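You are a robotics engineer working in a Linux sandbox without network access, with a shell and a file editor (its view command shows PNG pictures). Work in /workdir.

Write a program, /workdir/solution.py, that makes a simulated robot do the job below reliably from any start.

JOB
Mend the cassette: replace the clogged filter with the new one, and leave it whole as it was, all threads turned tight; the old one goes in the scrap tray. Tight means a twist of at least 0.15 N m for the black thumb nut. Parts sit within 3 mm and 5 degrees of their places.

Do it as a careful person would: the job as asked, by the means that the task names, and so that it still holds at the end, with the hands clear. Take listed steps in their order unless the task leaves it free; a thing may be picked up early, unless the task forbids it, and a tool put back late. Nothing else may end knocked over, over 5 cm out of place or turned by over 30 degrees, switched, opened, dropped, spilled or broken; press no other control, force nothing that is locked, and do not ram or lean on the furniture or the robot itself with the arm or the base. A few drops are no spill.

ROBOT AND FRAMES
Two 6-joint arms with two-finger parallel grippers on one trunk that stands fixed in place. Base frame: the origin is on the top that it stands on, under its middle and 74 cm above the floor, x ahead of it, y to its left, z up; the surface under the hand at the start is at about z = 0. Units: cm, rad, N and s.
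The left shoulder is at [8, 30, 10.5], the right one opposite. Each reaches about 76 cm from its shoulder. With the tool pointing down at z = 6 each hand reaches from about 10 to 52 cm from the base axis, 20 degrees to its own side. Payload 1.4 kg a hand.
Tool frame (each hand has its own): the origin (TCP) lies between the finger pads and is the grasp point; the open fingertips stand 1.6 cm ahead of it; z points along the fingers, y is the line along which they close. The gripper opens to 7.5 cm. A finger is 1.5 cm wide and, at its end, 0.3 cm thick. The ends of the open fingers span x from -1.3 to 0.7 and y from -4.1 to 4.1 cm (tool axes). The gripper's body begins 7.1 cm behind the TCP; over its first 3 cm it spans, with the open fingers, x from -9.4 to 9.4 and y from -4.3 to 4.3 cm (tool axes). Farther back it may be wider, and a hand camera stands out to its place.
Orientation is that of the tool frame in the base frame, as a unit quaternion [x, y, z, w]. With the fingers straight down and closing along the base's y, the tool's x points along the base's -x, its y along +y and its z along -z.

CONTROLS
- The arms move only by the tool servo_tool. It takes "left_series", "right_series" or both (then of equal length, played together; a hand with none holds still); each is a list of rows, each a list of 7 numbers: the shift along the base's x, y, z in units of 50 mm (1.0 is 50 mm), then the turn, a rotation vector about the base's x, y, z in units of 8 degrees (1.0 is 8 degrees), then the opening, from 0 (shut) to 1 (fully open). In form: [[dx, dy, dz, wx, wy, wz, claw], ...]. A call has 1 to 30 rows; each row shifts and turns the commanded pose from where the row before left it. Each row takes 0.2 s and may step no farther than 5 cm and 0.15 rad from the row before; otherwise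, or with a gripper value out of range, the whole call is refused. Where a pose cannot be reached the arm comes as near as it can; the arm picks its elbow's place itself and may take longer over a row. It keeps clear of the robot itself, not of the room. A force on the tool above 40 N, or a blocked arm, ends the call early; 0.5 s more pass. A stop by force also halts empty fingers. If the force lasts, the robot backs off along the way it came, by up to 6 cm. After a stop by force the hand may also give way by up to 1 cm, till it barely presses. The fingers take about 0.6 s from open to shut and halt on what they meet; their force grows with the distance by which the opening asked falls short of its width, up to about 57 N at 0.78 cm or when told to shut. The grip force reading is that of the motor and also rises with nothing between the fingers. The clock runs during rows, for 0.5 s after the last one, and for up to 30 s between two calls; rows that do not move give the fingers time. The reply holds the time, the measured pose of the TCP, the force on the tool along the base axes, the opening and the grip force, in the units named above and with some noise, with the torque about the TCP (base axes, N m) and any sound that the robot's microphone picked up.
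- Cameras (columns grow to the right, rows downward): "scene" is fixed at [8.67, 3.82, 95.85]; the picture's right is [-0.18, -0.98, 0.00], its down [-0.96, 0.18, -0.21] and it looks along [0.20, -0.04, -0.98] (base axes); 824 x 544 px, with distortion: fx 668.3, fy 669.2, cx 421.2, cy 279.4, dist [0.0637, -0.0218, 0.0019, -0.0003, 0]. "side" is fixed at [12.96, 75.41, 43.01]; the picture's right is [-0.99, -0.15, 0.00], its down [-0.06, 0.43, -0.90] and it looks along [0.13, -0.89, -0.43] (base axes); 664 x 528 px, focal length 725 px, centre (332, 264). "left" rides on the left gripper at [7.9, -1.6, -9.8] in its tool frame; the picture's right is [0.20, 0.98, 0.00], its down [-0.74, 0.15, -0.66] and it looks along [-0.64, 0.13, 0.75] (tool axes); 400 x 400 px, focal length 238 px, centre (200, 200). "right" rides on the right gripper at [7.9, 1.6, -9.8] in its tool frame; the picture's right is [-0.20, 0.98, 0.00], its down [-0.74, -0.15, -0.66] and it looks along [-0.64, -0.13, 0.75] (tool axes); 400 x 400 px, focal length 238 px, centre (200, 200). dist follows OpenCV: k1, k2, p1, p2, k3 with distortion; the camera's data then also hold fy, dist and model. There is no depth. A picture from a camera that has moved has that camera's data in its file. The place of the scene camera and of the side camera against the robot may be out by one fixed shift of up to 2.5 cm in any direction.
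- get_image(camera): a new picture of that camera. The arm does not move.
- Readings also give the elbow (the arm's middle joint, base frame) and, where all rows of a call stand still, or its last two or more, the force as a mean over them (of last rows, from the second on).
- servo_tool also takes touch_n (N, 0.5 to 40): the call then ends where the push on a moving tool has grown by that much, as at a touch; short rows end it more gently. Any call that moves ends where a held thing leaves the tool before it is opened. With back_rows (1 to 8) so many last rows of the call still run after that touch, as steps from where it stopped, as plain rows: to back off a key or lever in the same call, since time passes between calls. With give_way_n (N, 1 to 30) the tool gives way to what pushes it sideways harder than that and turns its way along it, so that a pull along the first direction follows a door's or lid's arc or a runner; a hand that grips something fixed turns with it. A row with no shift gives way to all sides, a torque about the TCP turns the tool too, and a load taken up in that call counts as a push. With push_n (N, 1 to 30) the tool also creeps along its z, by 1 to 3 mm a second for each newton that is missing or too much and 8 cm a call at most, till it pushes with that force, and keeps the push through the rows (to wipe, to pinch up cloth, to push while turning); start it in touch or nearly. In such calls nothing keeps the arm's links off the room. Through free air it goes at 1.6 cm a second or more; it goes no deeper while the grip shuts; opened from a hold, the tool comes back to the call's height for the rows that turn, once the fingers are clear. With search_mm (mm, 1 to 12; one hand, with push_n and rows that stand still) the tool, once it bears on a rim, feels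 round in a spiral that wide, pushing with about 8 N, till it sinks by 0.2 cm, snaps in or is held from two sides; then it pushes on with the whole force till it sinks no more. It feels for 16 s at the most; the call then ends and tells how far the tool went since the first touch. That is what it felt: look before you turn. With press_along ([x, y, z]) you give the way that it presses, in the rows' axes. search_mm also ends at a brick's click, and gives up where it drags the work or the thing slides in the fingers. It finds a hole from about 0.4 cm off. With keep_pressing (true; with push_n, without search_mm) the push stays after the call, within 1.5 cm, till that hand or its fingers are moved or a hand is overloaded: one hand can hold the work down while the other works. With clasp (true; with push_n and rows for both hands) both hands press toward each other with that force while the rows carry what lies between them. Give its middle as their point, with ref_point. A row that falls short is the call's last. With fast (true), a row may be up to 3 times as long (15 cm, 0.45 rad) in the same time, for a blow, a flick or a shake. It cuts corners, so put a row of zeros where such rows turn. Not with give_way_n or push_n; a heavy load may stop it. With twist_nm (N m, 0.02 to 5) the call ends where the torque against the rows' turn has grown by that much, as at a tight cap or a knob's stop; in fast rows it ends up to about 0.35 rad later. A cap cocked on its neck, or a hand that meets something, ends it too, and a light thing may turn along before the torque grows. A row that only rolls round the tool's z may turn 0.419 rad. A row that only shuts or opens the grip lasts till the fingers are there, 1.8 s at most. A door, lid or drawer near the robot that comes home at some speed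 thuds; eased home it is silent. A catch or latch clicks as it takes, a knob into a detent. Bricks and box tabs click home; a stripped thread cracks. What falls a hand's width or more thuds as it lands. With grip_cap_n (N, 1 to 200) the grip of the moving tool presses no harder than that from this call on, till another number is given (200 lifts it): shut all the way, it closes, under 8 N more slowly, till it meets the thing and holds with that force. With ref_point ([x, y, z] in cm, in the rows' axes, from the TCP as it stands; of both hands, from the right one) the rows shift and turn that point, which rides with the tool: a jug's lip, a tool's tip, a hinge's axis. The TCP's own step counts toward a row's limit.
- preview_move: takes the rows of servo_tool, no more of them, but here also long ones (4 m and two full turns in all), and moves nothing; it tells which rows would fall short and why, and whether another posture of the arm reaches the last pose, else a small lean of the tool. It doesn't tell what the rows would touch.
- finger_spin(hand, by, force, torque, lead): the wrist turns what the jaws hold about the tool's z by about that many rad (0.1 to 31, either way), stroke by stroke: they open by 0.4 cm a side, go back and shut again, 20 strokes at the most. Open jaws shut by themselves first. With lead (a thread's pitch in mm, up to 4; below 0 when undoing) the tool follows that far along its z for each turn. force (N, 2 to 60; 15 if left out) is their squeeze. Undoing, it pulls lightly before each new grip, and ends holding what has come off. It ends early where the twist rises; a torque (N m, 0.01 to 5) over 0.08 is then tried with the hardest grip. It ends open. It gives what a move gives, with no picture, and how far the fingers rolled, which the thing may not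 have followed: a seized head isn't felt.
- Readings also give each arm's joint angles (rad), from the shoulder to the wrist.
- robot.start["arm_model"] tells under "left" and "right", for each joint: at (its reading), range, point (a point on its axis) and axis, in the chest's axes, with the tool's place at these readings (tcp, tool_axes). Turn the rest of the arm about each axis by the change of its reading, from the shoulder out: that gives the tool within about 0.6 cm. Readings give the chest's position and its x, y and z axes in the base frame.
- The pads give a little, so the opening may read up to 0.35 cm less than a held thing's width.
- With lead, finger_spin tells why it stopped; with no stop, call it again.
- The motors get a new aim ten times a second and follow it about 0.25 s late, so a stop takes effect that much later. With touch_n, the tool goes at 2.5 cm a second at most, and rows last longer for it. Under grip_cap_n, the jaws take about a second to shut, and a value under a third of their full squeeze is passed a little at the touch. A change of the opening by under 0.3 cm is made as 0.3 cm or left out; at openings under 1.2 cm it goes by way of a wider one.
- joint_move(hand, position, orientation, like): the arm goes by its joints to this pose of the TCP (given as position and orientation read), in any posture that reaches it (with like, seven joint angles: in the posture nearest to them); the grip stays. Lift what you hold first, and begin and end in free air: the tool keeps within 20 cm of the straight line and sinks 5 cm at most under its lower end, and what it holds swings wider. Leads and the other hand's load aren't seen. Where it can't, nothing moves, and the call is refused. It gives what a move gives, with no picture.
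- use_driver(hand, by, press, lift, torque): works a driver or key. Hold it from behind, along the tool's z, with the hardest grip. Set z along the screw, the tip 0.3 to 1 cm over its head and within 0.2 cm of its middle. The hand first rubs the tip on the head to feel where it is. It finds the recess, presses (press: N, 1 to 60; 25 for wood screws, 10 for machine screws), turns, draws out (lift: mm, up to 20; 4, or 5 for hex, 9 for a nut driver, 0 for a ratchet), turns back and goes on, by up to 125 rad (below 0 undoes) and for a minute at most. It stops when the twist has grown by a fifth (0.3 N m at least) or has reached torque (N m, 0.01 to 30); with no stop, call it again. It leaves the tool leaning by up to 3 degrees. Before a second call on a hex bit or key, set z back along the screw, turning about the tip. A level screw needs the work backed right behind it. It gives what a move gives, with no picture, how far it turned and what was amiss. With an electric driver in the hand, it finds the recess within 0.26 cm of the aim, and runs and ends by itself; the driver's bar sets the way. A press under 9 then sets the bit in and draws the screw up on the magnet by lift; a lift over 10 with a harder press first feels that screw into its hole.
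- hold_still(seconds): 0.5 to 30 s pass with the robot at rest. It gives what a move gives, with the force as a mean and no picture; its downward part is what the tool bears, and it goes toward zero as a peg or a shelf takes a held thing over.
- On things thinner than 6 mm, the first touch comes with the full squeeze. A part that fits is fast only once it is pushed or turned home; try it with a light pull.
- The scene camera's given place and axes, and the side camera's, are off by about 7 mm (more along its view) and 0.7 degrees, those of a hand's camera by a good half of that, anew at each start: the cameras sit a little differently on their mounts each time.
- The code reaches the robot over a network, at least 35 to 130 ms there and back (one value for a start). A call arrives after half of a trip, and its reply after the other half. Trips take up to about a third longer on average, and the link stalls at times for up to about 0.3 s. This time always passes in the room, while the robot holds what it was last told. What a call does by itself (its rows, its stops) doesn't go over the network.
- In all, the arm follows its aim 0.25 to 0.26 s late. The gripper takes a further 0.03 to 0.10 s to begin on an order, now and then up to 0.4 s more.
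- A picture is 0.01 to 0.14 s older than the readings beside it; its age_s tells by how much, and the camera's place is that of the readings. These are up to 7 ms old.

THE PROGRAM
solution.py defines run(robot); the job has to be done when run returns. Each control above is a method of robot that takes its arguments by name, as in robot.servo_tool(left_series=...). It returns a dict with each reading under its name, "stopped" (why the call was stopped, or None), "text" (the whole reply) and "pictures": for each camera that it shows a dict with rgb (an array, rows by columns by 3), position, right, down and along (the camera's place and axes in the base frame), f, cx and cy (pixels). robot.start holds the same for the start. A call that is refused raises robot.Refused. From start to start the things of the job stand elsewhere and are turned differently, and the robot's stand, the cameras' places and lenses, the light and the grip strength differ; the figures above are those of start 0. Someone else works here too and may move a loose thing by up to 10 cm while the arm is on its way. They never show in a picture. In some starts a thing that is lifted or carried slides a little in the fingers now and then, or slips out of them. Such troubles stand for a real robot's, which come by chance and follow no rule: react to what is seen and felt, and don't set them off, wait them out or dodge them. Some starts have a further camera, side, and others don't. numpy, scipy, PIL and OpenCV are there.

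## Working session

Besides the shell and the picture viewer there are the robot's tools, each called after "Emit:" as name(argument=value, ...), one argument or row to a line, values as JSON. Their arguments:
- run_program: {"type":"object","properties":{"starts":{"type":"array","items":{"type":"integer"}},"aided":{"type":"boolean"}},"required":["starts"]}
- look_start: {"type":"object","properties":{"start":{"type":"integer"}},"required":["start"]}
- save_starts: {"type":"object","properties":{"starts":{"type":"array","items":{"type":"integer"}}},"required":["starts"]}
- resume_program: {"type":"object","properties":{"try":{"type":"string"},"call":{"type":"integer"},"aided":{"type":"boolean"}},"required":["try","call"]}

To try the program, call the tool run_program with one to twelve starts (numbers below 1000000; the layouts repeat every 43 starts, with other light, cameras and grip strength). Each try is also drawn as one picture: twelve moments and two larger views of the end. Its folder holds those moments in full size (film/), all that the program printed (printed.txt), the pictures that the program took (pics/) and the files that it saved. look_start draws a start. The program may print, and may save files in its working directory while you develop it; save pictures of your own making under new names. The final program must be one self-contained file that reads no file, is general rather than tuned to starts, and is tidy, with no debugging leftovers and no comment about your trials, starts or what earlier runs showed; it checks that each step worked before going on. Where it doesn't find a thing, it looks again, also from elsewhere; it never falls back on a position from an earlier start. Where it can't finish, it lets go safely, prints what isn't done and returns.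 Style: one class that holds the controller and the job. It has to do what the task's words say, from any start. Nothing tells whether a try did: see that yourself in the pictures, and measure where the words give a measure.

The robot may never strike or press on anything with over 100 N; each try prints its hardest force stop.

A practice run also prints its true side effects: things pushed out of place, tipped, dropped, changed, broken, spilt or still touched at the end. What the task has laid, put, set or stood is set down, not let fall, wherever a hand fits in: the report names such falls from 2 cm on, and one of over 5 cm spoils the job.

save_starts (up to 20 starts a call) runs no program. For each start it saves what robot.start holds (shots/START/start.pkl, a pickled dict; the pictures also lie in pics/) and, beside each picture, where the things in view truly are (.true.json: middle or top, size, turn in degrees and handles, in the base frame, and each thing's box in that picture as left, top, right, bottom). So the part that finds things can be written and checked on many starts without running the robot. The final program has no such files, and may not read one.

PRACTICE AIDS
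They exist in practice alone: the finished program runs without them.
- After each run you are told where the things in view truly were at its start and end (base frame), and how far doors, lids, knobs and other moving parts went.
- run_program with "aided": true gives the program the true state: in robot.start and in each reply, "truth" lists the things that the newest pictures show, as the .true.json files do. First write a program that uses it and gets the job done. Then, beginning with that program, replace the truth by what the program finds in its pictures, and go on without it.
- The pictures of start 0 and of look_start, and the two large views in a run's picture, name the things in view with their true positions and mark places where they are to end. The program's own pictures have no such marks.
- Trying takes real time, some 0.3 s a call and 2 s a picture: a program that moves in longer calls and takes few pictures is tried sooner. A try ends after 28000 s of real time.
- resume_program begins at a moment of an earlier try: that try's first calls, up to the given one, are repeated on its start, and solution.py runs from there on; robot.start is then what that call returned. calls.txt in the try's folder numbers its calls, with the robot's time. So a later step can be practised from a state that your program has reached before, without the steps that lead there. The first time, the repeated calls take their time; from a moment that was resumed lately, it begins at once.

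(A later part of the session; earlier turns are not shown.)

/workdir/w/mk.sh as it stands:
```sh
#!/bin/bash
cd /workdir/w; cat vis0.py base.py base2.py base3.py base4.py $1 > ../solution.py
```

```bash
cd /workdir/v && cat 4see.py 5find.py 6plan.py
```

```text
    # ------------------------------------------------------------ seeing

    def hulls(self, hand, load=True):
        """Convex hulls, in the tool frame, of a hand's fingers and its load."""
        arm = self.arms[hand]
        fingers = [(FINGER_HULL + (0, self.reading[hand + "_finger_gap"] / 2, 0)) * (1, side, 1) for side in (-1, 1)]
        return fingers + ([apply(arm.grasp, corners(arm.held.shape.size))] if load and arm.held else [])

    def blind_spots(self, hand, load=True):
        """The pixels of a hand's camera that the hand itself and its load hide."""
        arm = self.arms[hand]
        hidden = np.ones(arm.lens["rgb"].shape[:2], np.uint8)
        hidden[3:310, 3:-3] = 0
        for hull in self.hulls(hand, load):
            hide(hidden, arm.lens, apply(inverse(arm.camera), hull))
        return hidden

    def photograph(self, hand):
        """A view through a hand's camera. It also measures anew how the hand holds its load."""
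        arm, other = self.arms[hand], OTHER[hand]
        picture = self.robot.get_image(camera=hand)["pictures"][hand]
        view = SimpleNamespace(hand=hand, picture=picture, rgb=picture["rgb"], q=arm.q, slack=arm.slack,
                               hidden=self.blind_spots(hand, False) > 0)
        if arm.held:
            self.measure_grasp(view)
        hidden, across = self.blind_spots(hand), inverse(self.eye(hand)) @ self.tool(other)
        for hull in self.hulls(other) + [BODY_HULL]:
            if (apply(across, hull)[:, 2] > 1).all():
                hide(hidden, picture, apply(across, hull))
        view.hidden = hidden > 0
        return view

    def measure_grasp(self, view):
        arm = self.arms[view.hand]
        camera, length = inverse(self.tool(view.hand)) @ self.eye(view.hand), arm.held.shape.size[0]
        spread = np.diag([.8, .08, .3, .015, .1, .015] if length > 5 else [.3, .03, .03, .005, .005, .001]) ** 2
        starts = [pose((shift * length, 0, 0), (0, pitch, 0)) @ arm.grasp for shift in (0, -.057, .057) for pitch in (0, -.1, .1)]
        guess = inverse(camera) @ arm.grasp
        fit = max((self.fit(view, arm.held, guess, spread, inverse(camera) @ start) for start in starts),
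                  key=lambda fit: fit.share - .002 * fit.surprise)
        view.load_seen = fit.share > .7
        if view.load_seen:
            arm.grasp = camera @ fit.pose

    def place_of(self, thing, state=None):
        state = self.state if state is None else state
        height, roll, pitch = state[thing.tilt]
        return flat(*state[thing.slot], thing.level + height) @ pose(turn=(roll, pitch, 0))

    def freedom(self, thing):
        """The uncertainty of a thing's height, roll and pitch before it is seen."""
        long = thing.shape.size[0] > 5
        return thing.fallen * np.array([1.5, .12 * long, .12 * long])

    def suppose(self, thing, place, cm, rad):
        """Forgets what was known of a thing's place and takes this one, with its uncertainty."""
        entries, level = np.r_[thing.slot, thing.tilt], flat(*place[:2, 3], yaw_of(place), thing.level)
        self.state[thing.slot] = *place[:2, 3], yaw_of(place)
        self.state[thing.tilt] = difference(inverse(level) @ place, np.eye(4))[2:5] * (self.freedom(thing) > 0)
        self.doubt[entries, :] = self.doubt[:, entries] = 0
        self.doubt[entries, entries] = np.r_[cm, cm, rad, self.freedom(thing)] ** 2

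    def anchor(self, thing):
        """Makes a thing's present place the reference for both arms and all other things."""
        self.doubt -= self.doubt[:, thing.slot] @ np.linalg.solve(self.doubt[thing.slot, thing.slot], self.doubt[thing.slot]) * .999

    def expect(self, view, thing, place=None):
        """The thing's pose in the camera's frame, its slope against the estimate, and its covariance."""
        def relative(state):
            return inverse(self.eye(view.hand, view.q, view.slack, state)) @ (self.place_of(thing, state) if place is None else place)

        guess, slope = relative(self.state), np.zeros((6, len(self.state)))
        for i in np.r_[self.arms[view.hand].errors, thing.slot, thing.tilt]:
            state = self.state.copy()
            state[i] += 1e-4
            slope[:, i] = difference(inverse(guess) @ relative(state), np.eye(4)) / 1e-4
        return guess, slope, slope @ self.doubt @ slope.T + np.diag([.025, .025, .03, .003, .002, .001]) ** 2

    def fit(self, view, thing, guess, spread, start=None, wide=()):
        shape = thing.shape
        return fit_edges(shade(view.rgb, shape), view.picture, view.hidden, lambda eye: outline(shape.edges, eye),
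                         guess, spread, (*wide, 6, 4, 3, 2, 1.5, 1.5), shape.contrast, start)

    def learn(self, fit, guess, slope, spread):
        """Takes a fitted pose into the estimate."""
        gain = self.doubt @ slope.T @ np.linalg.inv(spread)
        self.state += gain @ difference(inverse(guess) @ fit.pose, np.eye(4))
        self.doubt -= gain @ (spread - fit.spread) @ gain.T
        self.doubt = (self.doubt + self.doubt.T) / 2

    def ground(self, view, image, level, xs, ys):
        """An image redrawn from above on a level plane; hidden places are NaN."""
        points = np.dstack([*np.meshgrid(xs, ys), np.full((len(ys), len(xs)), level)])
        seen = apply(inverse(self.eye(view.hand, view.q, view.slack)), points)
        pixels = np.where(seen[..., 2:] > 1, project(view.picture, seen), -9).astype(np.float32)
        image = np.where(view.hidden.reshape(view.hidden.shape + (1,) * (image.ndim - 2)), np.nan, image)
        return cv2.remap(image.astype(np.float32), pixels[..., 0], pixels[..., 1], cv2.INTER_LINEAR,
                         borderMode=cv2.BORDER_CONSTANT, borderValue=(np.nan,) * 3)

    def candidates(self, view, thing, middle, radius, level):
        """The places on a level, around a point, at which the thing's edges match the picture best."""
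        edges, eye = thing.shape.edges, self.eye(view.hand, view.q, view.slack)[:3, 3]
        cell, yaws = (.2, np.arange(0, np.pi, .06)) if thing.shape.size[0] > 5 else (.12, self.state[thing.slot][2:])
        edges = np.nan_to_num(edges[::1 + 2 * (len(edges) // 160)])
        inner, pad = int(radius / cell), int(np.hypot(*thing.shape.size[:2]) / 2 / cell) + 2
        offsets = np.arange(-inner - pad, inner + pad + 1) * cell
        xs, ys = middle[0] + offsets, middle[1] + offsets
        image, slopes = shade(view.rgb, thing.shape), {}
        for z in np.unique(edges[:, 2:4]):
            plan = cv2.GaussianBlur(self.ground(view, image, level + z, xs, ys), (5, 5), .9)
            gy, gx = np.nan_to_num(np.gradient(plan))
            slopes[z] = np.array([gx, gy]) / np.sqrt(gx ** 2 + gy ** 2 + 25)
        size = 2 * inner + 1
        best, best_yaw = np.full((size, size), -1.0), np.zeros((size, size))
        for yaw in yaws:
            turn, answers, score = rotation((0, 0, yaw))[:2, :2], {}, np.zeros((size, size), np.float32)
            for edge in edges:
                key = tuple(edge[2:])
                if key not in answers:
                    nx, ny = (turn @ edge[4:6]).tolist()
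                    facing = (eye[0] - xs) * nx + ((eye[1] - ys) * ny)[:, None] > 0
                    near, far = (-float(edge[6]) * (slopes[z][0] * nx + slopes[z][1] * ny) for z in (edge[3], edge[2]))
                    answers[key] = np.maximum(np.where(facing, near, far), -.3)
                i, j = np.rint(turn @ edge[:2] / cell).astype(int) + pad
                score += answers[key][j:j + size, i:i + size]
            best_yaw[score > best] = yaw
            best = np.maximum(best, score)
        found = []
        for _ in range(4):
            j, i = np.unravel_index(best.argmax(), best.shape)
            found.append(flat(xs[i + pad], ys[j + pad], best_yaw[j, i], level))
            cv2.circle(best, (int(i), int(j)), int(.8 / cell), -2, -1)
        return found

    def spot(self, view, thing, middle, radius):
        """The best fit of a thing around a point, but not onto a like thing that is known there."""
        def fitted(place):
            guess, _, spread = self.expect(view, thing, place)
            fit = self.fit(view, thing, guess, spread + np.diag([1, 1, *self.freedom(thing), .07]) ** 2, wide=(12, 8) * thing.fallen)
            fit.place, fit.score = eye @ fit.pose, fit.share ** 2 * fit.matched.mean() ** .5
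            return fit

        eye, yaw = self.eye(view.hand, view.q, view.slack), self.state[thing.slot][2]
        others = [self.state[other.slot][:2] for other in self.loose if other is not thing and other.shape is thing.shape]
        levels = (0, 1.5, 3, 4.5) if thing.fallen else (thing.level,)
        pitches = (0, -.15, .15) if self.freedom(thing)[2] else (0,)
        fits = [fitted(place @ flat(0, 0, np.pi * (np.cos(yaw_of(place) - yaw) < 0)) @ pose(turn=(0, pitch, 0)))
                for level in levels for place in self.candidates(view, thing, middle, radius, level) for pitch in pitches
                if all(np.linalg.norm(place[:2, 3] - other) > 2 for other in others)]
        best = max(fits, key=lambda fit: fit.score, default=None)
        if best and thing.name == "grille" and best.share > .6:
            place = best.place if thing.fallen else flat(*best.place[:2, 3], yaw_of(best.place), thing.level)
            fits = [fitted(place @ pose((slots * SLOT, 0, 0))) for slots in (-3, -2, -1, 1, 2, 3)]
            best = max([best, *fits],
                       key=lambda fit: fit.share + .05 * fit.matched.mean() - .012 * np.linalg.norm(fit.place[:2, 3] - middle))
        return best

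    def recognise(self, view, thing):
        """Finds a thing in a view and learns from it. Returns how far from its supposed place it was, or None."""
        def convincing(fit, share=.84, shown=.2):
            return fit and fit.share > share and fit.shown.mean() > shown and fit.surprise < 30

        before = self.place_of(thing)
        guess, slope, spread = self.expect(view, thing)
        fit = self.fit(view, thing, guess, spread)
        if not convincing(fit, .93) or np.trace(spread[:2, :2]) > .3:
            found = self.spot(view, thing, before[:2, 3], 12)
            fits = [fit] + ([self.fit(view, thing, guess, spread, found.pose)] if found else [])
            fit = max(fits, key=lambda fit: fit.share * (fit.shown.mean() > .2) - .003 * fit.surprise)
            if convincing(found, max(.84, convincing(fit) * (fit.share + .06)), .45):
                if np.linalg.norm((found.place - before)[:3, 3]) < 2.5:  # then the arm's model may be at fault as well
                    errors = np.r_[self.arms[view.hand].errors]
                    self.doubt[errors, errors] += (.15 * ERROR_SPREAD) ** 2
                self.suppose(thing, found.place, 3, .3)
                guess, slope, spread = self.expect(view, thing)
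                fit = found
            elif not convincing(fit):
                return None
        spread = spread + np.diag(max(5 * (.92 - fit.share), thing.shape.vague) * np.repeat((1, .05), 3)) ** 2
        self.learn(self.fit(view, thing, guess, spread, fit.pose), guess, slope, spread)
        change = difference(self.place_of(thing), before)
        return np.linalg.norm(change[:3]) + np.linalg.norm(change[3:]) * (thing.shape.size[0] - thing.shape.size[1]) / 2

    def see(self, hand, thing):
        return self.recognise(self.photograph(hand), thing)

    def viewpoints(self, hand, place, size):
        """Yields poses of the tool from which its camera shows a thing of this size well, the best first."""
        arm = self.arms[hand]
        points = apply(place, np.mgrid[-1:1:9j, -1:1:3j, 1:2].reshape(3, -1).T * (size[0] / 2 + .7, size[1] / 2 + .7, size[2]))
        hidden, heading, options = cv2.dilate(self.blind_spots(hand), np.ones((9, 9))), yaw_of(-self.tool(hand)), []
        heights = [(CARRY, 0)] if arm.held else [(CARRY + .7, 0), (13, 0), (16, 0), (16, .2)]
        for turn, (z, lean), back, aside in product(np.arange(12) * np.pi / 6 + yaw_of(place), heights,
                                                    (-3, 0, 3, 6, 10, 15), (-6, 0, 6)):
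            goal = self.leaning(hand, down(*place[:2, 3], z, turn) @ pose((back, aside, 0)), lean)
            if 12 < goal[0, 3] < (36 if arm.held else 41) and abs(self.roll_for(hand, goal)) < 1.9:
                seen = apply(inverse(goal @ arm.camera), points)
                cells = np.clip(project(arm.lens, seen), 0, len(hidden) - 1).astype(int)
                unseen = hidden[cells[:, 1], cells[:, 0]].mean()
                if unseen < .5:
                    options.append((unseen + np.linalg.norm(seen, axis=1).mean() / 60
                                    + .03 * abs(wrap(turn - heading)) + .2 * lean, goal))
        for _, goal in sorted(options, key=lambda option: option[0])[:400]:
            if self.room(hand, goal, self.hulls(hand)[2:]) > .05:
                yield goal

    def locate(self, hand, thing, looks=1):
        """Looks at a thing from so many sides. Returns whether it was seen."""
        sides, seen = [], 0
        for _ in range(looks + 2):
            goal = next((goal for goal in self.viewpoints(hand, self.place_of(thing), thing.shape.size)
                         if all(abs(wrap(yaw_of(goal) - side)) > .7 for side in sides)), None)
            if goal is None or seen >= looks:
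                break
            sides.append(yaw_of(goal))
            self.travel(hand, goal)
            off = self.see(hand, thing)
            if off is not None:
                sides, seen = ([], .5) if off > 4 else (sides, int(seen) + 1)
        return seen > 0

    def survey(self):
        """Yields views of all the table that the empty hands can reach, the middle first."""
        for hand in sorted(HANDS, key=lambda hand: self.arms[hand].resting):
            arm = self.arms[hand]
            for bearing, far, roll in ((-.55, 1, 0), (-1.1, 1, 0), (-1.1, 0, 0), (-.5, 0, 0), (0, 0, .1), (0, 0, 1.2),
                                       (0, 1, 1.2), (0, 1, 0), (.6, 1, 0)):
                radius, z, lean = (31, 17, .12) if far else (18, 16, 0)
                upright = flat(*arm.points[0, :2], bearing * SIDE[hand]) @ down(radius, 0, z, roll * SIDE[hand])
                goal = next((goal for goal in (self.leaning(hand, upright, angle) for angle in np.arange(lean, .45, .04))
                             if self.room(hand, goal) > .02), None)
                if goal is not None and not arm.held:
                    self.travel(hand, goal)
                    yield self.photograph(hand)

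    def nearer_hands(self, thing):
        return sorted(HANDS, key=lambda hand: -SIDE[hand] * self.state[thing.slot][1])

    def search(self, thing, views):
        """Searches views for a thing and has a closer look at the likeliest places. Returns whether it was found."""
        def verify(fit):
            self.suppose(thing, fit.place, 2, .1)
            return any(self.locate(hand, thing, 1 + thing.fallen) for hand in self.nearer_hands(thing))

        hints = []
        for view in views:
            eye = self.eye(view.hand, view.q, view.slack)
            fit = self.spot(view, thing, eye[:2, 3] + 17 * eye[:2, 2], 19)
            if fit and fit.share > .93 and fit.score > .65:
                if verify(fit):
                    return True
            elif fit:
                hints.append(fit)
        return any(verify(fit) for fit in sorted(hints, key=lambda fit: -fit.score)[:3])

    def find(self, thing, hand=None):
        """Looks for a thing where it was last, and failing that all over the table."""
        hands = sorted(self.nearer_hands(thing), key=lambda other: other != hand)
        if not (any(self.locate(other, thing, 1 + thing.fallen) for other in hands) or self.search(thing, self.survey())):
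            raise Trouble(f"the {thing.name} cannot be found")

    # ------------------------------------------------------------ room on the table

    def cassette(self):
        return flat(*self.state[self.stack[-1].slot])

    def stud(self, hand):
        """The place of the stud on a hand's side."""
        place = self.cassette()
        return apply(place, (STUD * SIDE[hand] * np.sign(place[1, 0]), 0, 0))[:2]

    def boxes(self, ignored=None):
        """The corners of the cassette and of the known things around it."""
        boxes = [apply(self.place_of(thing), corners(thing.shape.size)) for thing in self.loose if thing is not ignored]
        return boxes + ([] if ignored is self.stack[0] else [apply(self.cassette(), corners((22.8, 6, STUD_TOP)))])

    def footprints(self, boxes):
        covered = np.zeros(self.votes.shape, np.uint8)
        for box in boxes:
            cv2.fillConvexPoly(covered, cv2.convexHull(np.rint((box[:, :2] - (MAP_X[0], MAP_Y[0])) / CELL).astype(np.int32)), 1)
        return covered

    def colours(self, view):
        """The chroma of the map's cells where a view shows them well and no known thing is in the way."""
        eye, hidden = self.eye(view.hand, view.q, view.slack), view.hidden.astype(np.uint8)
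        for box in self.boxes():
            if (apply(inverse(eye), box)[:, 2] > 1).all():
                hide(hidden, view.picture, apply(inverse(eye), box))
        masked = SimpleNamespace(**{**vars(view), "hidden": cv2.dilate(hidden, np.ones((7, 7))) > 0})
        colours = self.ground(masked, chroma(view.rgb), 0, MAP_X, MAP_Y)
        colours[np.hypot(MAP_X - eye[0, 3], MAP_Y[:, None] - eye[1, 3]) > 1.6 * eye[2, 3]] = np.nan
        return colours

    def vote(self, view, weight=1, tolerance=1):
        """Enters into the map where a view shows bare table and where something else."""
        unlike = np.linalg.norm((self.colours(view) - self.arms[view.hand].table_colour) / (.09, .13), axis=2)
        self.votes += weight * (2 * (unlike < 1) - (unlike >= tolerance))

    def chart(self, views):
        """Maps the bare table, and from it how far to the side each arm may go."""
        self.votes = 1.0 * cv2.dilate(self.footprints(self.boxes()), np.ones((9, 9)))
        for hand, arm in self.arms.items():
            colours = np.vstack([self.colours(view).reshape(-1, 2) for view in views if view.hand == hand])
            bluish = np.abs(colours[:, 1] - np.nanpercentile(colours[:, 1], 80)) < .1
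            arm.table_colour = np.median(colours[bluish], axis=0)
        for view in views:
            self.vote(view)
        bare = MAP_Y[(self.votes > 0).sum(1) * CELL > 8]
        for hand, arm in self.arms.items():
            arm.bound = max(arm.bound, (bare * SIDE[hand]).max() - 3)

    def margins(self, places, size, ignored=None, kept=()):
        """How far a thing of this size would stay from all else and from the boxes kept free, at each row of x, y and yaw."""
        free = cv2.medianBlur((self.votes > 0).astype(np.uint8), 3) & ~self.footprints([*self.boxes(ignored), *kept])
        clearance = (cv2.distanceTransform(np.pad(free, 1), cv2.DIST_L2, 5)[1:-1, 1:-1] - .5) * CELL
        along, across = np.mgrid[-.5:.5:15j, -.5:.5:3j].reshape(2, -1) * np.reshape(size[:2], (2, 1))
        x, y, yaw = np.transpose(places)[..., None]
        columns = (x + along * np.cos(yaw) - across * np.sin(yaw) - MAP_X[0]) / CELL
        rows = (y + along * np.sin(yaw) + across * np.cos(yaw) - MAP_Y[0]) / CELL
        return map_coordinates(clearance, [rows, columns], order=1).min(1)

    def reaches(self, points):
        """The distances of points from each arm's base."""
        return {hand: np.linalg.norm(points - arm.points[0, :2], axis=-1) for hand, arm in self.arms.items()}

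    def carrier(self, thing):
        return next((hand for hand, arm in self.arms.items() if arm.held is thing), None)

    def grips(self, thing, hands, depth):
        """Yields ever less handy sets of hands with their poses in the thing's frame."""
        length, hand = thing.shape.size[0], self.carrier(thing)
        if hand:
            yield [(hand, inverse(self.arms[hand].grasp))]
        elif length < 5:
            yield [(hand, down(0, 0, depth, turn)) for hand in hands for turn in np.arange(12) * np.pi / 6]
        else:
            for shift, lean in ((0, 0), (0, .1), (.1, 0), (.1, .1), (.18, .1), (.28, .1), (.28, .25)):
                yield [(hand, down(x * length, 0, depth + .5 * lean, turn) @ pose(turn=(0, pitch, 0)))
                       for hand, turn, x, pitch in product(hands, (0, np.pi), {shift, -shift}, {lean, -lean})]

    def finger_room(self, thing, goal):
        """Whether the open fingers come down to this pose beside a thing without meeting another one."""
        higher = [box for box in self.boxes(thing) if box[:, 2].max() > goal[2, 3] - TIP + .1]
        fingers = apply(goal, corners((1.6, thing.shape.size[1] + 2.4, 0)))
        return any(thing is layer for layer in self.stack) or not (self.footprints(higher) & self.footprints([fingers])).any()

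    def plan(self, thing, targets, hands=HANDS, source=None, depth=None):
        """A hand and a grip that take a thing from where it lies to one of the targets, or None."""
        sources = [source] if source is not None else [] if self.carrier(thing) else [self.place_of(thing)]
        if depth is None:
            depth = TIP + (.45 if thing.shape is FILTER else .25 * any(place[2, 3] > .3 for place in sources))
        cramped = None
        for grips in self.grips(thing, hands, depth):
            options = []
            for (hand, grip), target in product(grips, targets):
                goals = [place @ grip for place in (*sources, target)]
                roll = max(abs(self.roll_for(hand, goal)) for goal in goals)
                far = max(self.reaches(goal[:2, 3])[hand] for goal in goals)
                room = min(self.room(hand, raised(goal, rise)) for goal in goals for rise in (0, 3)) if roll < 2 and far < 54 else -1
                if room > .07 and (self.carrier(thing) or thing.tried.count((hand, grip.round(1).tolist())) < 2):
                    free = source is not None or not sources or self.finger_room(thing, goals[0])
                    merit = min(room, .2) - far / 150 - roll / 50 + free
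                    options.append(SimpleNamespace(hand=hand, grip=grip, target=target, merit=merit, free=free))
            best = max(options, key=lambda option: option.merit, default=None)
            if best and best.free:
                return best
            cramped = cramped or best
        return cramped

    def parking_place(self, thing, hands=HANDS, onward=(), least=1.2, kept=()):
        """A bare place to which one of the hands can carry a thing, and from which it can go onward; or None."""
        hand, size = self.carrier(thing), thing.shape.size
        now = self.tool(hand) @ self.arms[hand].grasp if hand else self.place_of(thing)
        here, hands = np.r_[now[:2, 3], yaw_of(now)], [hand] if hand else hands
        turns = np.arange(-7, 8) * np.pi / 15 if size[0] > 5 else np.zeros(1)
        places = np.array(list(product(np.arange(12, 39), np.arange(-60, 61), here[2] + turns)))
        reach = np.min([self.reaches(places[:, :2])[hand] for hand in hands], axis=0)
        places, reach = (values[(17 < reach) & (reach < 39)] for values in (places, reach))
        margins = self.margins(places, size, thing, kept)
        cost = (np.maximum(4 - margins, 0) ** 2 + np.maximum(np.abs(reach - 28) - 7, 0) + np.maximum(19 - np.hypot(*places[:, :2].T), 0)
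                + .5 * np.abs(places[:, 2] - here[2]) + .1 * (np.linalg.norm(places[:, :2] - here[:2], axis=1) if size[0] > 5 else np.abs(reach - 24)))
        cost[margins < least] = np.inf
        for _ in range(60):
            if cost.min() == np.inf:
                break
            best = places[cost.argmin()]
            if self.plan(thing, [flat(*best)], hands) and (not onward or self.plan_empty_handed(thing, onward, flat(*best))):
                return flat(*best)
            cost[np.linalg.norm((places - best) * (1, 1, 5), axis=1) < 3] = np.inf
        return None

    def room_for_layers(self):
        """The boxes that the grille and the screen are going to take up on the table."""
        layer, kept = self.stack[-1], []
        for _ in range(2):
            place = self.parking_place(layer, kept=kept)
            kept += [] if place is None else [apply(place, corners(layer.shape.size))]
        return kept

    def plan_empty_handed(self, thing, targets, source):
        return self.plan(SimpleNamespace(**vars(thing)), targets, source=source)

    def way_is_clear(self, start, end):
        """Whether the cassette can slide straight from one x, y and yaw to another."""
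        margins = self.margins(between(start, end, 25), (22.8, 6), self.stack[0])
        return margins.min() > min(1.0, margins[0] - .3, margins[-1] - .3)

    def work_place(self):
        """The x, y and yaw at which both hands get at the cassette with ease: where it is, if that will do."""
        grille = self.stack[-1]
        here = self.state[grille.slot].copy()
        places = np.vstack([here, np.mgrid[16:35, -14:15, .6:2.6:.1].reshape(3, -1).T])
        places[:, 2] = here[2] + wrap(places[:, 2] - here[2], np.pi)
        along = np.c_[np.cos(places[:, 2]), np.sin(places[:, 2])] * np.sign(np.sin(places[:, 2:]))
        near, far = np.sort(list(self.reaches(places[:, :2]).values()), axis=0)
        excess = [12 * (np.abs(along[:, 0]) - .4), 2 * (3 - self.margins(places, (22.8, 6), self.stack[0])),
                  near - 36, .3 * (far - 39), .5 * (24 - places[:, 0])]
        for hand in HANDS:
            studs = places[:, :2] + along * STUD * SIDE[hand]
            excess += [self.reaches(studs)[hand] - 34, 21 - self.reaches(studs)[hand], 21 - np.linalg.norm(studs, axis=1)]
        cost = (np.maximum(excess, 0) ** 2).sum(0) + .05 * np.linalg.norm((places - here) * (1, 1, 8), axis=1)
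        cost[0] -= 5
        for i in np.argsort(cost)[:1500]:
            if i == 0 or self.way_is_clear(here, places[i]) and self.plan(grille, [flat(*places[i], grille.level)], depth=.3):
                return places[i]
        raise Trouble("there is no room to work on the cassette")
```

```bash
cd /workdir/v && cat 7hand.py 8nuts.py
```

```text
    # ------------------------------------------------------------ handling things

    def persist(self, step, *arguments, tries=7):
        """Does a step, and begins it again from a fresh look when it goes wrong."""
        for left in reversed(range(tries)):
            try:
                return step(*arguments)
            except (Trouble, self.robot.Refused) as trouble:
                if not left:
                    raise
                print(f"Trying again: {trouble}.")
                self.withdraw()

    def withdraw(self):
        """Lets go of the cassette and lifts both hands clear of everything, as far as they can."""
        for hand, arm in self.arms.items():
            with suppress(Trouble, self.robot.Refused):
                if not arm.held and arm.gap < 7.5:
                    self.let_go(hand, self.reading[hand + "_finger_gap"])
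                elif self.tool(hand)[2, 3] < CARRY - 1:
                    self.rise(hand, 2)

    def lose(self, hand):
        """Notes that the load has left the fingers."""
        arm = self.arms[hand]
        thing, arm.held = arm.held, None
        place, thing.fallen = self.tool(hand) @ arm.grasp, True
        self.lay(thing, flat(*place[:2, 3], yaw_of(place)), 3, .3)
        raise Trouble(f"the {thing.name} slipped out of the {hand} hand")

    def lay(self, thing, place, cm=.3, rad=.02):
        """Notes that a thing now lies about on its own."""
        thing.level = place[2, 3]
        self.suppose(thing, place, cm, rad)
        self.loose = [other for other in self.loose if other is not thing] + [thing]

    def descend(self, hand, goal, step=.2):
        """Goes gently down to a pose. Returns how far above it the tool stays."""
        steps = 1 + int(np.linalg.norm(goal[:3, 3] - self.tool(hand)[:3, 3]) / step)
        self.wiggle(hand, list(np.linspace(self.arms[hand].q, self.line(hand, goal)[-1], steps + 1)[1:]))
        return self.tool(hand)[2, 3] - goal[2, 3]

    def approach(self, hand, thing, aim):
        """Brings the open hand over the pose that aim() gives, and makes sure that the thing is still there."""
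        self.set_gap(hand, 7.5)
        sure = self.arms[OTHER[hand]].clamping
        for _ in range(4):
            before = self.state[thing.slot].copy()
            self.travel(hand, self.overhead(hand, aim()))
            off = self.see(hand, thing)
            if sure if off is None else off < .8:
                return
            if off is None:
                self.find(thing, hand)
                sure = True
            if distance(self.state[thing.slot], before) > 3:
                break
        raise Trouble(f"the {thing.name} was not where it had been")

    def grasp(self, hand, goal, width, force):
        """Comes down around something of this width and closes on it. Fingertips meant for the table feel for it."""
        stop = raised(goal, .3) if goal[2, 3] < TIP + .2 else goal
        self.set_gap(hand, max(width + 1.2, 4))
        self.move(hand, raised(goal, 2))
        self.settle(hand, raised(goal, 1.5), .2)
        if self.descend(hand, stop, .4) < .3 and self.settle(hand, stop, .15) < .4:
            if stop is not goal:
                self.descend(hand, at_height(goal, TIP - .25))
            if abs(self.set_gap(hand, 0, force) - width + .1) < .4:
                return
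        self.let_go(hand, width)
        raise Trouble(f"the {hand} hand did not get its grip")

    def let_go(self, hand, width):
        """Opens the fingers a little and lifts them clear."""
        arm = self.arms[hand]
        if arm.clamping:
            self.suppose(self.stack[-1], self.cassette(), .3, .02)
        arm.held, arm.clamping, arm.lag = None, False, np.zeros(6)
        self.set_gap(hand, np.clip(width + 1, 4, 7.5))
        self.rise(hand, 2.2)
        self.set_gap(hand, 7.5)

    def take(self, thing, targets, hands=HANDS):
        """Takes a thing so that it can go to one of the targets, by way of the table if need be. Returns the plan."""
        plan = self.plan(thing, targets, hands)
        if plan is None:
            self.park(thing, onward=targets)
            plan = self.plan(thing, targets, hands)
        if plan is None:
            raise Trouble(f"the {thing.name} cannot be brought to its place")
        hand, arm = plan.hand, self.arms[plan.hand]
        if arm.held is not thing:
            self.approach(hand, thing, lambda: self.place_of(thing) @ plan.grip)
            thing.tried.append((hand, plan.grip.round(1).tolist()))
            self.grasp(hand, self.place_of(thing) @ plan.grip, thing.shape.size[1], GRIP)
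            thing.tried = []
            self.lift(hand, thing, plan.grip)
        return plan

    def lift(self, hand, thing, grip):
        """Lifts a gripped thing straight off the cassette or the table."""
        arm, place = self.arms[hand], self.place_of(thing)
        straight = STUD_TOP + .6 - place[2, 3] if place[2, 3] > 2 else 2.2
        if thing is self.stack[-1]:
            self.stack.pop()
            self.suppose(self.stack[-1], place, .3, .02)
        self.loose = [other for other in self.loose if other is not thing]
        arm.held, arm.grasp, thing.fallen = thing, inverse(grip), False
        self.rise(hand, max(straight, 1.5))
        self.photograph(hand)

    def set_down(self, hand, place):
        arm = self.arms[hand]
        thing = arm.held
        self.travel(hand, self.overhead(hand, place @ inverse(arm.grasp)))
        self.photograph(hand)
        goal = place @ inverse(arm.grasp)
        self.move(hand, raised(goal, max(3.5 - place[2, 3], 1.5)))
        self.settle(hand, raised(goal, max(3.2 - place[2, 3], 1.2)), .25)
        if self.descend(hand, raised(goal, -.15), .4) > .6:
            self.move(hand, self.overhead(hand, goal))
            raise Trouble(f"something is under the {thing.name}")
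        self.lay(thing, at_height(self.tool(hand) @ arm.grasp, place[2, 3]))
        self.let_go(hand, thing.shape.size[1])

    def park(self, thing, hands=HANDS, onward=()):
        """Lays a thing on a bare part of the table; where room is short, the screen goes on the grille."""
        grille = self.things["grille"]
        may_stack = thing.name == "screen" and any(other is grille for other in self.loose) and not onward
        kept = self.room_for_layers() if thing.shape is NUT else ()
        place = self.parking_place(thing, hands, onward, 2.4 if may_stack else 1.2, kept)
        if place is None and not may_stack:
            raise Trouble(f"there is no room to put the {thing.name} down")
        if place is None:
            hand = self.take(thing, [raised(self.place_of(grille), .8)]).hand
            self.locate(hand, grille)
            place = raised(self.place_of(grille), .8)
        else:
            hand = self.take(thing, [place], hands).hand
            for goal in islice(self.viewpoints(hand, place, thing.shape.size), 1):
                self.travel(hand, goal)
                self.vote(self.photograph(hand), 8, 1.8)
            if self.margins([[*place[:2, 3], yaw_of(place)]], thing.shape.size)[0] < .7:
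                raise Trouble(f"the place meant for the {thing.name} is not free")
        self.set_down(hand, place)

    def stir(self, hand, goal, within):
        """Rubs the load round and round on what it rests on, until it sinks. Returns whether it did."""
        arm = self.arms[hand]
        for inner, outer in ((.05, .2), (.2, .35), (.35, .55)):
            path, q = [], arm.q
            for i, radius in enumerate(np.linspace(inner, outer, 22)):
                q = self.joints_for(hand, pose((radius * np.cos(i * .6), radius * np.sin(i * .6), 0)) @ goal, q)
                path.append(q)
            self.wiggle(hand, path + [self.joints_for(hand, goal, q)])
            if self.sunk(hand, goal, within):
                return True
        return False

    def sunk(self, hand, goal, within):
        """Whether both ends of the load have come down as far as they would with the tool at the goal."""
        arm = self.arms[hand]
        meant = goal @ arm.grasp
        self.photograph(hand)
        ends = np.outer((-1, 1), (arm.held.shape.size[0] / 2 - 1.3, 0, 0))
        return (apply(self.tool(hand) @ arm.grasp, ends) - apply(meant, ends))[:, 2].max() < within

    def guide_home(self, hand, seat, entry):
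        """Lowers the load into a seat whose guides it meets at the height entry above it."""
        arm = self.arms[hand]
        self.travel(hand, raised(seat @ inverse(arm.grasp), entry + 1.2))
        self.photograph(hand)
        goal = seat @ inverse(arm.grasp)
        self.settle(hand, raised(goal, entry + .35), .08)
        for height, within in ((entry - .5, .25), (-.1, .5)):
            stop = raised(goal, height)
            self.descend(hand, stop)
            if not (self.sunk(hand, stop, within) or self.stir(hand, stop, within)):
                self.suppose(self.stack[-1], self.cassette(), .5, .03)
                self.move(hand, raised(goal, entry + 1.2), .5)
                raise Trouble(f"the {arm.held.name} did not go home")
            goal = seat @ inverse(arm.grasp)

    def build_in(self, thing):
        """Puts the next layer into the cassette."""
        below, level = self.stack[-1], SEATS[thing.name]
        turns = [flat(0, 0, turn, level) for turn in ((0, np.pi) if "filter" in thing.name else (0,))]
        plan = self.take(thing, [self.cassette() @ turn for turn in turns])
        turn = min(turns, key=lambda turn: np.abs(self.cassette() @ turn - plan.target).sum())
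        if not self.locate(plan.hand, below, 2):
            self.find(below)
        seat = self.cassette() @ turn
        self.guide_home(plan.hand, seat, (SEATS["screen"] if "filter" in thing.name else STUD_TOP) - level)
        self.let_go(plan.hand, thing.shape.size[1])
        thing.level = level
        self.suppose(thing, self.cassette(), .25, .015)
        self.stack.append(thing)

    def in_tray(self, thing):
        """Whether a thing is seen to lie inside the tray."""
        tray = self.things["tray"]
        self.find(tray)
        if not thing.fallen:
            return False
        self.find(thing)
        points = apply(inverse(self.place_of(tray)) @ self.place_of(thing), corners(thing.shape.size)[::2])
        return (np.abs(points) < (10.75, 5, 2)).all()

    def discard(self, thing):
        tray = self.things["tray"]

        def targets():
            return [self.place_of(tray) @ flat(0, 0, turn, .4) for turn in (0, np.pi)]

        if self.carrier(thing) or not self.in_tray(thing):
            self.locate(self.take(thing, targets()).hand, tray)
            plan = self.take(thing, targets())
            self.set_down(plan.hand, plan.target)
            thing.fallen = True
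            self.suppose(thing, self.place_of(thing), .5, .03)
            if not self.in_tray(thing):
                raise Trouble(f"the {thing.name} does not lie in the tray")

    def shift_cassette(self, end):
        """Slides the cassette to an x, y and yaw, just skimming the table."""
        grille = self.stack[-1]
        plan = self.plan(grille, [flat(*end, grille.level)], depth=.3)
        if plan is None:
            raise Trouble("the cassette cannot be moved")
        hand, arm = plan.hand, self.arms[plan.hand]
        self.approach(hand, grille, lambda: self.place_of(grille) @ plan.grip)
        start = self.state[grille.slot].copy()
        self.home = start if self.home is None else self.home
        self.grasp(hand, self.place_of(grille) @ plan.grip, 5.6, 40)
        path = [arm.q]
        for place in between(start, end, 3 + int(distance(end, start) / .7)):
            path.append(self.joints_for(hand, flat(*place, grille.level + .4) @ plan.grip, path[-1]))
            if path[-1] is None:
                path.pop()
                break
        self.follow(hand, path[1:])
        self.descend(hand, at_height(self.tool(hand), grille.level + plan.grip[2, 3] - .1))
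        self.suppose(grille, self.tool(hand) @ inverse(plan.grip), .6, .05)
        self.let_go(hand, 5.6)
        self.find(grille, hand)
        if distance(self.state[grille.slot], end) > 1.5:
            raise Trouble("the cassette did not get to its place")

    # ------------------------------------------------------------ the thumb nuts

    def at_stud(self, hand, roll, z=NUT_GRIP):
        """The hand's pose at the stud on its side; the roll counts from the arm's own direction."""
        x, y = self.stud(hand)
        bearing = np.arctan2(y - self.arms[hand].points[0, 1], x - self.arms[hand].points[0, 0])
        return down(x, y, z, bearing + roll)

    def roll_at_stud(self, hand):
        return wrap(yaw_of(self.tool(hand)) - yaw_of(self.at_stud(hand, 0)))

    def arc(self, hand, start, end, z, step=.14):
        """Joint angles that turn the hand about its stud, as far as they can."""
        path, limits = [self.arms[hand].q], self.arms[hand].limits
        for roll in np.linspace(start, end, 2 + int(abs(end - start) / step))[1:]:
            q = self.joints_for(hand, self.at_stud(hand, roll, z + (roll - start) * PITCH / (2 * np.pi)), path[-1])
            if q is None or min((q - limits[:, 0]).min(), (limits[:, 1] - q).min()) < .05:
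                break
            path.append(q)
        return path[1:]

    def stroke_range(self, hand):
        """The least and the greatest roll to which the hand can turn where it now is, at its stud."""
        now, z, rolls = self.roll_at_stud(hand), self.tool(hand)[2, 3], []
        for way in (-1, 1):
            path = self.arc(hand, now, now + way * 3.9, z)
            free = self.passable(hand, path) if path else 0
            clear = [self.room(hand, self.tool(hand, q)) > 0 for q in path[:free]] + [False]
            rolls.append(now + way * 3.9 / 28 * (clear.index(False) - (free < len(path))))
        if rolls[1] - rolls[0] < 1:
            raise Trouble(f"the {hand} hand has no room to turn its nut")
        return rolls

    def width_at_stud(self, hand):
        return .6 if self.undone[hand] is None else 2.6

    def nut_grip(self, hand):
        """The height of the TCP at the nut on a hand's side."""
        return NUT_GRIP + np.clip(self.undone[hand] or 0, 0, THREAD) * PITCH / (2 * np.pi)

    def across(self, hand, turn=0.0):
        """A roll at which the hand faces across the cassette, turned outward by so much, or the nearest that has room."""
        x, y = self.stud("left") - self.stud("right")
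        best = wrap(np.arctan2(-x, y) + turn * SIDE[hand] - yaw_of(-self.at_stud(hand, 0)))
        for roll in sorted(np.arange(-1.8, 1.85, .1), key=lambda roll: abs(roll - best)):
            if all(self.room(hand, self.at_stud(hand, roll, z)) > .08 for z in (NUT_GRIP, CARRY)):
                return roll
        raise Trouble(f"the {hand} hand cannot reach the cassette")

    def clamp(self, hand):
        """Holds the cassette still by the nut or the bare stud on a hand's side."""
        arm = self.arms[hand]
        if not arm.clamping:
            roll = self.across(hand, .5)
            self.approach(hand, self.stack[-1], lambda: self.at_stud(hand, roll))
            self.grasp(hand, self.at_stud(hand, roll), self.width_at_stud(hand), 10)
            arm.clamping, arm.lag = True, np.zeros(6)
            self.suppose(self.stack[-1], self.cassette(), .2, .015)

    def unclamp(self):
        for hand, arm in self.arms.items():
            if arm.clamping:
                self.let_go(hand, self.width_at_stud(hand))

    def grip_nut(self, hand, force):
        """Takes hold of the nut on a hand's side while the other hand holds the cassette. Returns the range of a stroke."""
        self.clamp(OTHER[hand])
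        roll = self.across(hand)
        self.approach(hand, self.stack[-1], lambda: self.at_stud(hand, roll))
        self.grasp(hand, self.at_stud(hand, roll, self.nut_grip(hand)), 2.6, force)
        return self.stroke_range(hand)

    def turn_to(self, hand, roll, **options):
        """Turns the hand about its stud, and with it the nut if the fingers are shut."""
        start, shut = self.roll_at_stud(hand), not self.arms[hand].gap
        path = self.arc(hand, start, roll, self.nut_grip(hand), .28 if shut else .42)
        if path:
            self.follow(hand, path, **options)
        self.undone[hand] += shut * (self.roll_at_stud(hand) - start)

    def grip_anew(self, hand, roll, force):
        self.set_gap(hand, 4.2)
        self.turn_to(hand, roll, fast=True)
        if abs(self.set_gap(hand, 0, force) - 2.5) > .4:
            self.let_go(hand, 2.6)
            raise Trouble(f"the {hand} hand lost its nut")

    def unscrew(self, hand):
        """Takes off the nut on a hand's side, and ends holding it."""
        arm, nut = self.arms[hand], self.things[hand + " nut"]
        low, high = self.grip_nut(hand, 200 if self.undone[hand] < 1 else 30)
        for _ in range(60):
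            self.turn_to(hand, high, fast=True)
            if self.undone[hand] > THREAD + 3:
                break
            self.grip_anew(hand, max(low, high - THREAD - 4 + self.undone[hand]), 30)
        self.set_gap(hand, 4.2)
        self.turn_to(hand, self.across(hand), fast=True)
        seat = self.at_stud(hand, self.roll_at_stud(hand), self.nut_grip(hand))
        self.settle(hand, seat, .1)
        self.set_gap(hand, 0, GRIP)
        arm.held, arm.grasp, self.undone[hand] = nut, inverse(down(0, 0, NUT_GRIP - SEATS["nut"], 0)), None
        self.move(hand, raised(seat, 1.5), .4)
        if self.came_along(hand, self.tool(hand)[2, 3] - seat[2, 3]):
            arm.held, self.undone[hand] = None, THREAD - 10
            self.descend(hand, seat)
            self.let_go(hand, 2.6)
            raise Trouble(f"the {nut.name} has not come off")

    def came_along(self, hand, height):
        """Whether the cassette's end has come up with the hand."""
        grille, view = self.stack[-1], self.photograph(hand)
        place, end = self.place_of(grille), np.sign(apply(inverse(self.cassette()), self.tool(hand)[:3, 3])[0])
        matches = []
        for lift in (0, height):
            guess, _, spread = self.expect(view, grille, raised(place, lift / 2) @ pose(turn=(0, -end * lift / 2 / STUD, 0)))
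            fit = self.fit(view, grille, guess, spread + np.diag([.2, .2, .1, .01, .005, .01]) ** 2)
            matches.append(fit.share - .003 * fit.surprise)
        return matches[1] > max(matches[0], .6)

    def take_off_nut(self, hand):
        if self.undone[hand] is not None:
            self.make_ready()
            self.unscrew(hand)
        self.unclamp()
        self.park(self.things[hand + " nut"], [hand])

    def start_nut(self, hand):
        """Puts the nut of a hand's side on its stud and turns it into the thread."""
        arm, nut, grille = self.arms[hand], self.things[hand + " nut"], self.stack[-1]
        level = SEATS["nut"] + THREAD * PITCH / (2 * np.pi)
        self.take(nut, [flat(*self.stud(hand), turn, level) for turn in np.arange(12) * np.pi / 6], [hand])
        if not self.locate(hand, grille, 2):
            self.find(grille)
        roll = self.across(hand)
        turn = yaw_of(self.at_stud(hand, roll)) - yaw_of(inverse(arm.grasp))
        self.guide_home(hand, flat(*self.stud(hand), turn, level), STUD_TOP - level)
        arm.held, self.undone[hand] = None, THREAD
        self.turn_to(hand, max(roll - 1.5, -1.9), twist_nm=.2)
        self.let_go(hand, 2.6)
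        self.suppose(grille, self.cassette(), .3, .02)

    def twist(self, hand):
        """The torque with which the nut resists being tightened, with some of the wrist's friction."""
        return self.reading[hand + "_wrist_torque"][2]

    def tighten(self, hand, low):
        """Turns the nut on in small steps until it is tight. Returns whether it is."""
        twists = []
        self.grip_anew(hand, max(low + 1.6, 0), 200)
        for _ in range(12):
            self.turn_to(hand, self.roll_at_stud(hand) - .12)
            twists.append(self.twist(hand))
            if min(twists[-2:]) > TIGHT and len(twists) > 1 or twists[-1] > TIGHT + .12:
                return True
        return np.median(twists[-5:]) > TIGHT - .1

    def screw_on(self, hand):
        """Puts on the nut of a hand's side, runs it down and tightens it."""
        self.make_ready()
        if self.undone[hand] is None:
            self.start_nut(hand)
        low, high = self.grip_nut(hand, 30)
        while self.undone[hand] > -15:
            self.turn_to(hand, low, fast=self.undone[hand] > 10, twist_nm=.2)
            if (self.reading["stopped"] or self.twist(hand) > .25) and self.tighten(hand, low):
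                break
            self.grip_anew(hand, high, 30)
        self.let_go(hand, 2.6)
        if not -15 < self.undone[hand] < 8:
            self.undone[hand] = max(self.undone[hand], 0)
            self.unscrew(hand)
            raise Trouble(f"the {hand} nut did not run down its thread")
        self.undone[hand] = 0.0
        self.unclamp()
```

```bash
cd /workdir/v && cat 9job.py dev.py x11.py mk.sh sm.sh lib.py ed.py
```

```text
    # ------------------------------------------------------------ the job

    def get_to_know_the_table(self):
        grille = self.stack[-1]
        if not self.search(grille, self.survey()):
            raise Trouble("the cassette cannot be found")
        for hand in self.nearer_hands(grille):
            self.locate(hand, grille, 3)
        self.anchor(grille)
        views = list(self.survey())
        self.chart(views)
        for thing in (self.things["new filter"], self.things["tray"]):
            if not (self.search(thing, views) or self.search(thing, self.survey())):
                raise Trouble(f"the {thing.name} cannot be found")
            self.lay(thing, self.place_of(thing))
        self.chart(views)

    def make_ready(self):
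        """Brings the cassette to where both hands get at it, unless it is there already."""
        grille = self.stack[-1]
        if self.bench is not None and distance(self.state[grille.slot], self.bench) < 3:
            return
        self.find(grille)
        place = self.work_place()
        if not np.allclose(place, self.state[grille.slot]):
            self.shift_cassette(place)
        for hand in HANDS:
            self.locate(hand, grille, 3)
        self.bench = self.state[grille.slot].copy()
        self.home = self.bench if self.home is None else self.home

    def put_cassette_back(self):
        grille = self.stack[-1]
        self.find(grille)
        if distance(self.state[grille.slot], self.home) > 1.5:
            if not self.way_is_clear(self.state[grille.slot], self.home):
                self.chart(list(self.survey()))
                raise Trouble("the way back is not clear")
            self.shift_cassette(self.home)

    def stand_back(self):
        """Sets down what is still in the hands and takes them out of the way."""
        self.withdraw()
        for hand, arm in self.arms.items():
            with suppress(Trouble, self.robot.Refused):
                if arm.held:
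                    self.persist(self.park, arm.held, tries=3)
            with suppress(Trouble, self.robot.Refused):
                if arm.held:
                    self.rest(hand)
                    self.follow(hand, self.line(hand, at_height(self.tool(hand), TIP), .4), touch_n=15)
                    self.let_go(hand, arm.held.shape.size[1])
                    arm.resting = False
        for hand in HANDS:
            with suppress(Trouble, self.robot.Refused):
                self.rest(hand)

    def steps(self):
        things = self.things
        return [("find the cassette, the new filter and the tray", self.get_to_know_the_table),
                ("bring the cassette between the hands", self.make_ready),
                *((f"take off the {hand} nut", self.take_off_nut, hand) for hand in HANDS),
                *((f"take off the {name}", self.park, things[name]) for name in ("grille", "screen")),
                ("put the clogged filter in the scrap tray", self.discard, things["clogged filter"]),
                *((f"put in the {name}", self.build_in, things[name]) for name in ("new filter", "screen", "grille")),
                *((f"tighten the {hand} nut", self.screw_on, hand) for hand in HANDS),
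                ("put the cassette back in its place", self.put_cassette_back)]

    def do(self):
        steps = self.steps()
        try:
            while steps:
                self.persist(*steps[0][1:])
                print(f"Done: {steps.pop(0)[0]}.")
        except (Trouble, self.robot.Refused) as trouble:
            print(f"Giving up: {trouble}. Not done: {'; '.join(step[0] for step in steps)}.")
        self.stand_back()


def run(robot):
    CassetteJob(robot).do()


import pickle, time
np.set_printoptions(precision=2,suppress=True,linewidth=200)
_out=open('dbg.txt','a')
def dbg(*a):
    _out.write(' '.join(('%.2f'%v if isinstance(v,(float,np.floating)) else str(v)) for v in a)+'\n');_out.flush()
print=lambda *a: dbg('PRINT',*a)
D6=np.array([1,1,1,57.3,57.3,57.3])
def xyt(T): return np.r_[T[:3,3],np.degrees(yaw_of(T))]
class Spy:
    def __init__(s,r): s.r=r;s.start=r.start;s.log=[];s.Refused=r.Refused;s.truth={};s.note(r.start);s.n=0
    def note(s,o):
        for t in o.get('truth',[]):
            if 'centre' in t and 'nut' not in t['name']: s.truth[t['name']]=t
        nuts=[t for t in o.get('truth',[]) if 'nut' in t['name']]
        if nuts: s.truth['nuts']=nuts
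    def __getattr__(s,n):
        def f(**k):
            o=getattr(s.r,n)(**k);s.log.append((n,'',k,o));s.note(o);s.n+=1
            odd={a:b for a,b in o.items() if n=='servo_tool' and (a=='stopped' and b or 'sound' in a or 'heard' in a or 'reach' in a or 'leant' in a)}
            if odd: dbg('   !!',s.n,o['time_s'],odd)
            return o
        return f
def fmt(a):
    if isinstance(a,SimpleNamespace): return getattr(a,'name',None) or (a.hand+' '+str(xyt(a.grip)) if hasattr(a,'grip') else 'view')
    if isinstance(a,np.ndarray): return str(xyt(a) if a.shape==(4,4) else a)
    if isinstance(a,(float,np.floating)): return '%.2f'%a
    return str(a) if isinstance(a,(str,int,bool,np.bool_)) or a is None else '..'
class Dev(CassetteJob):
    def __init__(s,robot):
        s.views=[];s.spy=Spy(robot);s.depth=0
        if RESUME is None: CassetteJob.__init__(s,s.spy)
        else:
            import glob
            d=pickle.load(open(glob.glob(f'/workdir/runs/{RESUME[0]}/marks.pkl')[0],'rb'))[RESUME[1]]
            s.__dict__.update(d['job']);s.robot=s.spy;s.spy.n=d['n'];s.depth=0
            for n,t in s.things.items(): t.shape=SHAPES[n]
        s.marks={}
    def mark(s,name):
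        d={k:v for k,v in s.__dict__.items() if k not in('robot','spy','views','marks')}
        for t in s.things.values(): t.shape=None
        s.marks[name]=dict(job=pickle.loads(pickle.dumps(d)),n=s.spy.n);dbg('MARK',name,'call',s.spy.n,'t',s.reading['time_s'],'cpu',time.process_time(),time.strftime('%H:%M:%S'))
        for n,t in s.things.items(): t.shape=SHAPES[n]
    def photograph(s,h):
        g=s.arms[h].grasp if s.arms[h].held else None
        v=CassetteJob.photograph(s,h)
        if g is not None: dbg(' '*s.depth+'  grasp',len(s.views),v.load_seen,difference(inverse(g)@s.arms[h].grasp,np.eye(4))*D6)
        s.views.append(dict(n=s.spy.n,hand=h,picture=v.picture,hidden=v.hidden,gap=s.reading[h+'_finger_gap'],eye=s.eye(h),tool=s.tool(h),q=v.q,slack=v.slack,state=s.state.copy(),truth=dict(s.spy.truth),grasp=s.arms[h].grasp,held=s.arms[h].held and s.arms[h].held.name,levels={n:t.level for n,t in s.things.items()}))
        return v
    def learn(s,fit,guess,slope,spread):
        dbg(' '*s.depth+'  learn',len(s.views)-1,'shown',fit.shown.mean(),'share',fit.share,'u %.0f'%fit.surprise,difference(inverse(guess)@fit.pose,np.eye(4))*D6)
        CassetteJob.learn(s,fit,guess,slope,spread)
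    def twist(s,h):
        if s.undone[h]<6: s.show(h,fmt(s.undone[h]))
        return CassetteJob.twist(s,h)
    def show(s,h,tag=''):
        o=s.reading;T=s.tool(h)
        dbg(' '*s.depth,tag,'t',o['time_s'],T[:3,3],'tilt',np.degrees(T[:2,2]),'head %.1f'%np.degrees(yaw_of(-T)),'F',np.array(o[h+'_contact_force']),'T',np.array(o[h+'_wrist_torque']),'gap',o[h+'_finger_gap'],o[h+'_finger_force'])
    def tr(s,*names):
        T=s.spy.truth
        dbg('    truth',[(t['name'][:5],*t['centre'],t['yaw'],t['tilt']) for n in names for k in T if n in k for t in (T[k] if k=='nuts' else [T[k]])])
    def save(s):
        pickle.dump(s.marks,open('marks.pkl','wb'));pickle.dump(s.views,open('views.pkl','wb'))
        pickle.dump([(n,k,{a:b for a,b in o.items() if a not in('pictures','text','truth')}) for n,_,k,o in s.spy.log],open('calls.pkl','wb'))
def traced(name,enter):
    def f(s,*a,**k):
        head=' '*s.depth+name+' '+' '.join(map(fmt,a))
        if enter: dbg(head,'@',s.spy.n,s.reading['time_s'])
        s.depth+=1
        try: r=getattr(CassetteJob,name)(s,*a,**k)
        finally: s.depth-=1
        if not enter: dbg(head,'->',fmt(r) if not isinstance(r,list) else np.array(r))
        return r
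    setattr(Dev,name,f)
for n in 'search find locate take grasp set_down park guide_home build_in discard shift_cassette clamp unscrew screw_on stir start_nut tighten'.split(): traced(n,True)
for n in 'came_along in_tray recognise settle descend sunk parking_place work_place stroke_range'.split(): traced(n,False)
def run(robot):
    x=Dev(robot)
    try: exp(x)
    except Exception:
        import traceback;dbg(traceback.format_exc())
    finally: x.save()
RESUME=None
def exp(x):
    for name,step,*a in x.steps():
        x.persist(step,*a);x.tr('frame','screen','grille','nut','filter');x.mark(name);x.save()
    x.stand_back()
    dbg('ALL DONE')
#!/bin/bash
cd /workdir/v; cat [0-9]*.py dev.py x0.py $1 > ../solution.py; python3 -m py_compile ../solution.py
#!/bin/bash
for d in $(ls -d /workdir/runs/$1_start* | sort -t t -k3 -n); do echo "== $(basename $d) last: $(grep MARK $d/dbg.txt | tail -1 | cut -c6-70)"; grep -E "PRINT|Error|Trouble:|ALL DONE" $d/dbg.txt | sed 's/PRINT Trying again: //; s/the commanded pose.*//' | cut -c1-${2:-130} | uniq -c | head -${3:-9}; done
import pickle,time,sys,glob,os
sys.path.append('/workdir/w')
from mont import mont
exec(''.join(open('/workdir/v/'+f).read() for f in sorted(os.listdir('/workdir/v')) if f[0].isdigit() and f.endswith('.py')))
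np.set_printoptions(precision=2,suppress=True,linewidth=200)
class Fake:
    class Refused(Exception): pass
def job(s):
    r=Fake();r.start=pickle.load(open(f'/workdir/shots/{s}/start.pkl','rb'));return CassetteJob(r)
def views(run): return pickle.load(open(glob.glob(f'/workdir/runs/{run}/views.pkl')[0],'rb'))
D6=np.array([1,1,1,57.3,57.3,57.3])
def xyt(T): return np.r_[T[:3,3],np.degrees(yaw_of(T))]
def at(run,name):
    M=pickle.load(open(f'/workdir/runs/{run}/marks.pkl','rb'));d=M[[k for k in M if name in k][0]]
    x=job(int(run.split('start')[1])%43);x.__dict__.update(d['job'])
    for n,t in x.things.items(): t.shape=SHAPES[n]
    return x
def mapimg(x,k=3):
    im=np.dstack([np.where(x.votes>0,200,np.where(x.votes<0,60,120))]*3).astype(np.uint8)
    im[x.footprints(x.boxes())>0]=(0,0,255)
    return cv2.resize(np.ascontiguousarray(im.transpose(1,0,2)[::-1,::-1])[20:,30:-30],None,fx=k,fy=k,interpolation=0)
def sub(f,a,b):
    s=open('/workdir/v/'+f).read();assert s.count(a)==1,(f,s.count(a),a);open('/workdir/v/'+f,'w').write(s.replace(a,b))
def cut(f,a,b,new):
    s=open('/workdir/v/'+f).read();i=s.index(a);j=len(s) if b is None else s.index(b,i);open('/workdir/v/'+f,'w').write(s[:i]+new+s[j:])
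```

```bash
cd /workdir/v && ./mk.sh x11.py && wc -l ../solution.py
```

```text
1577 ../solution.py
```

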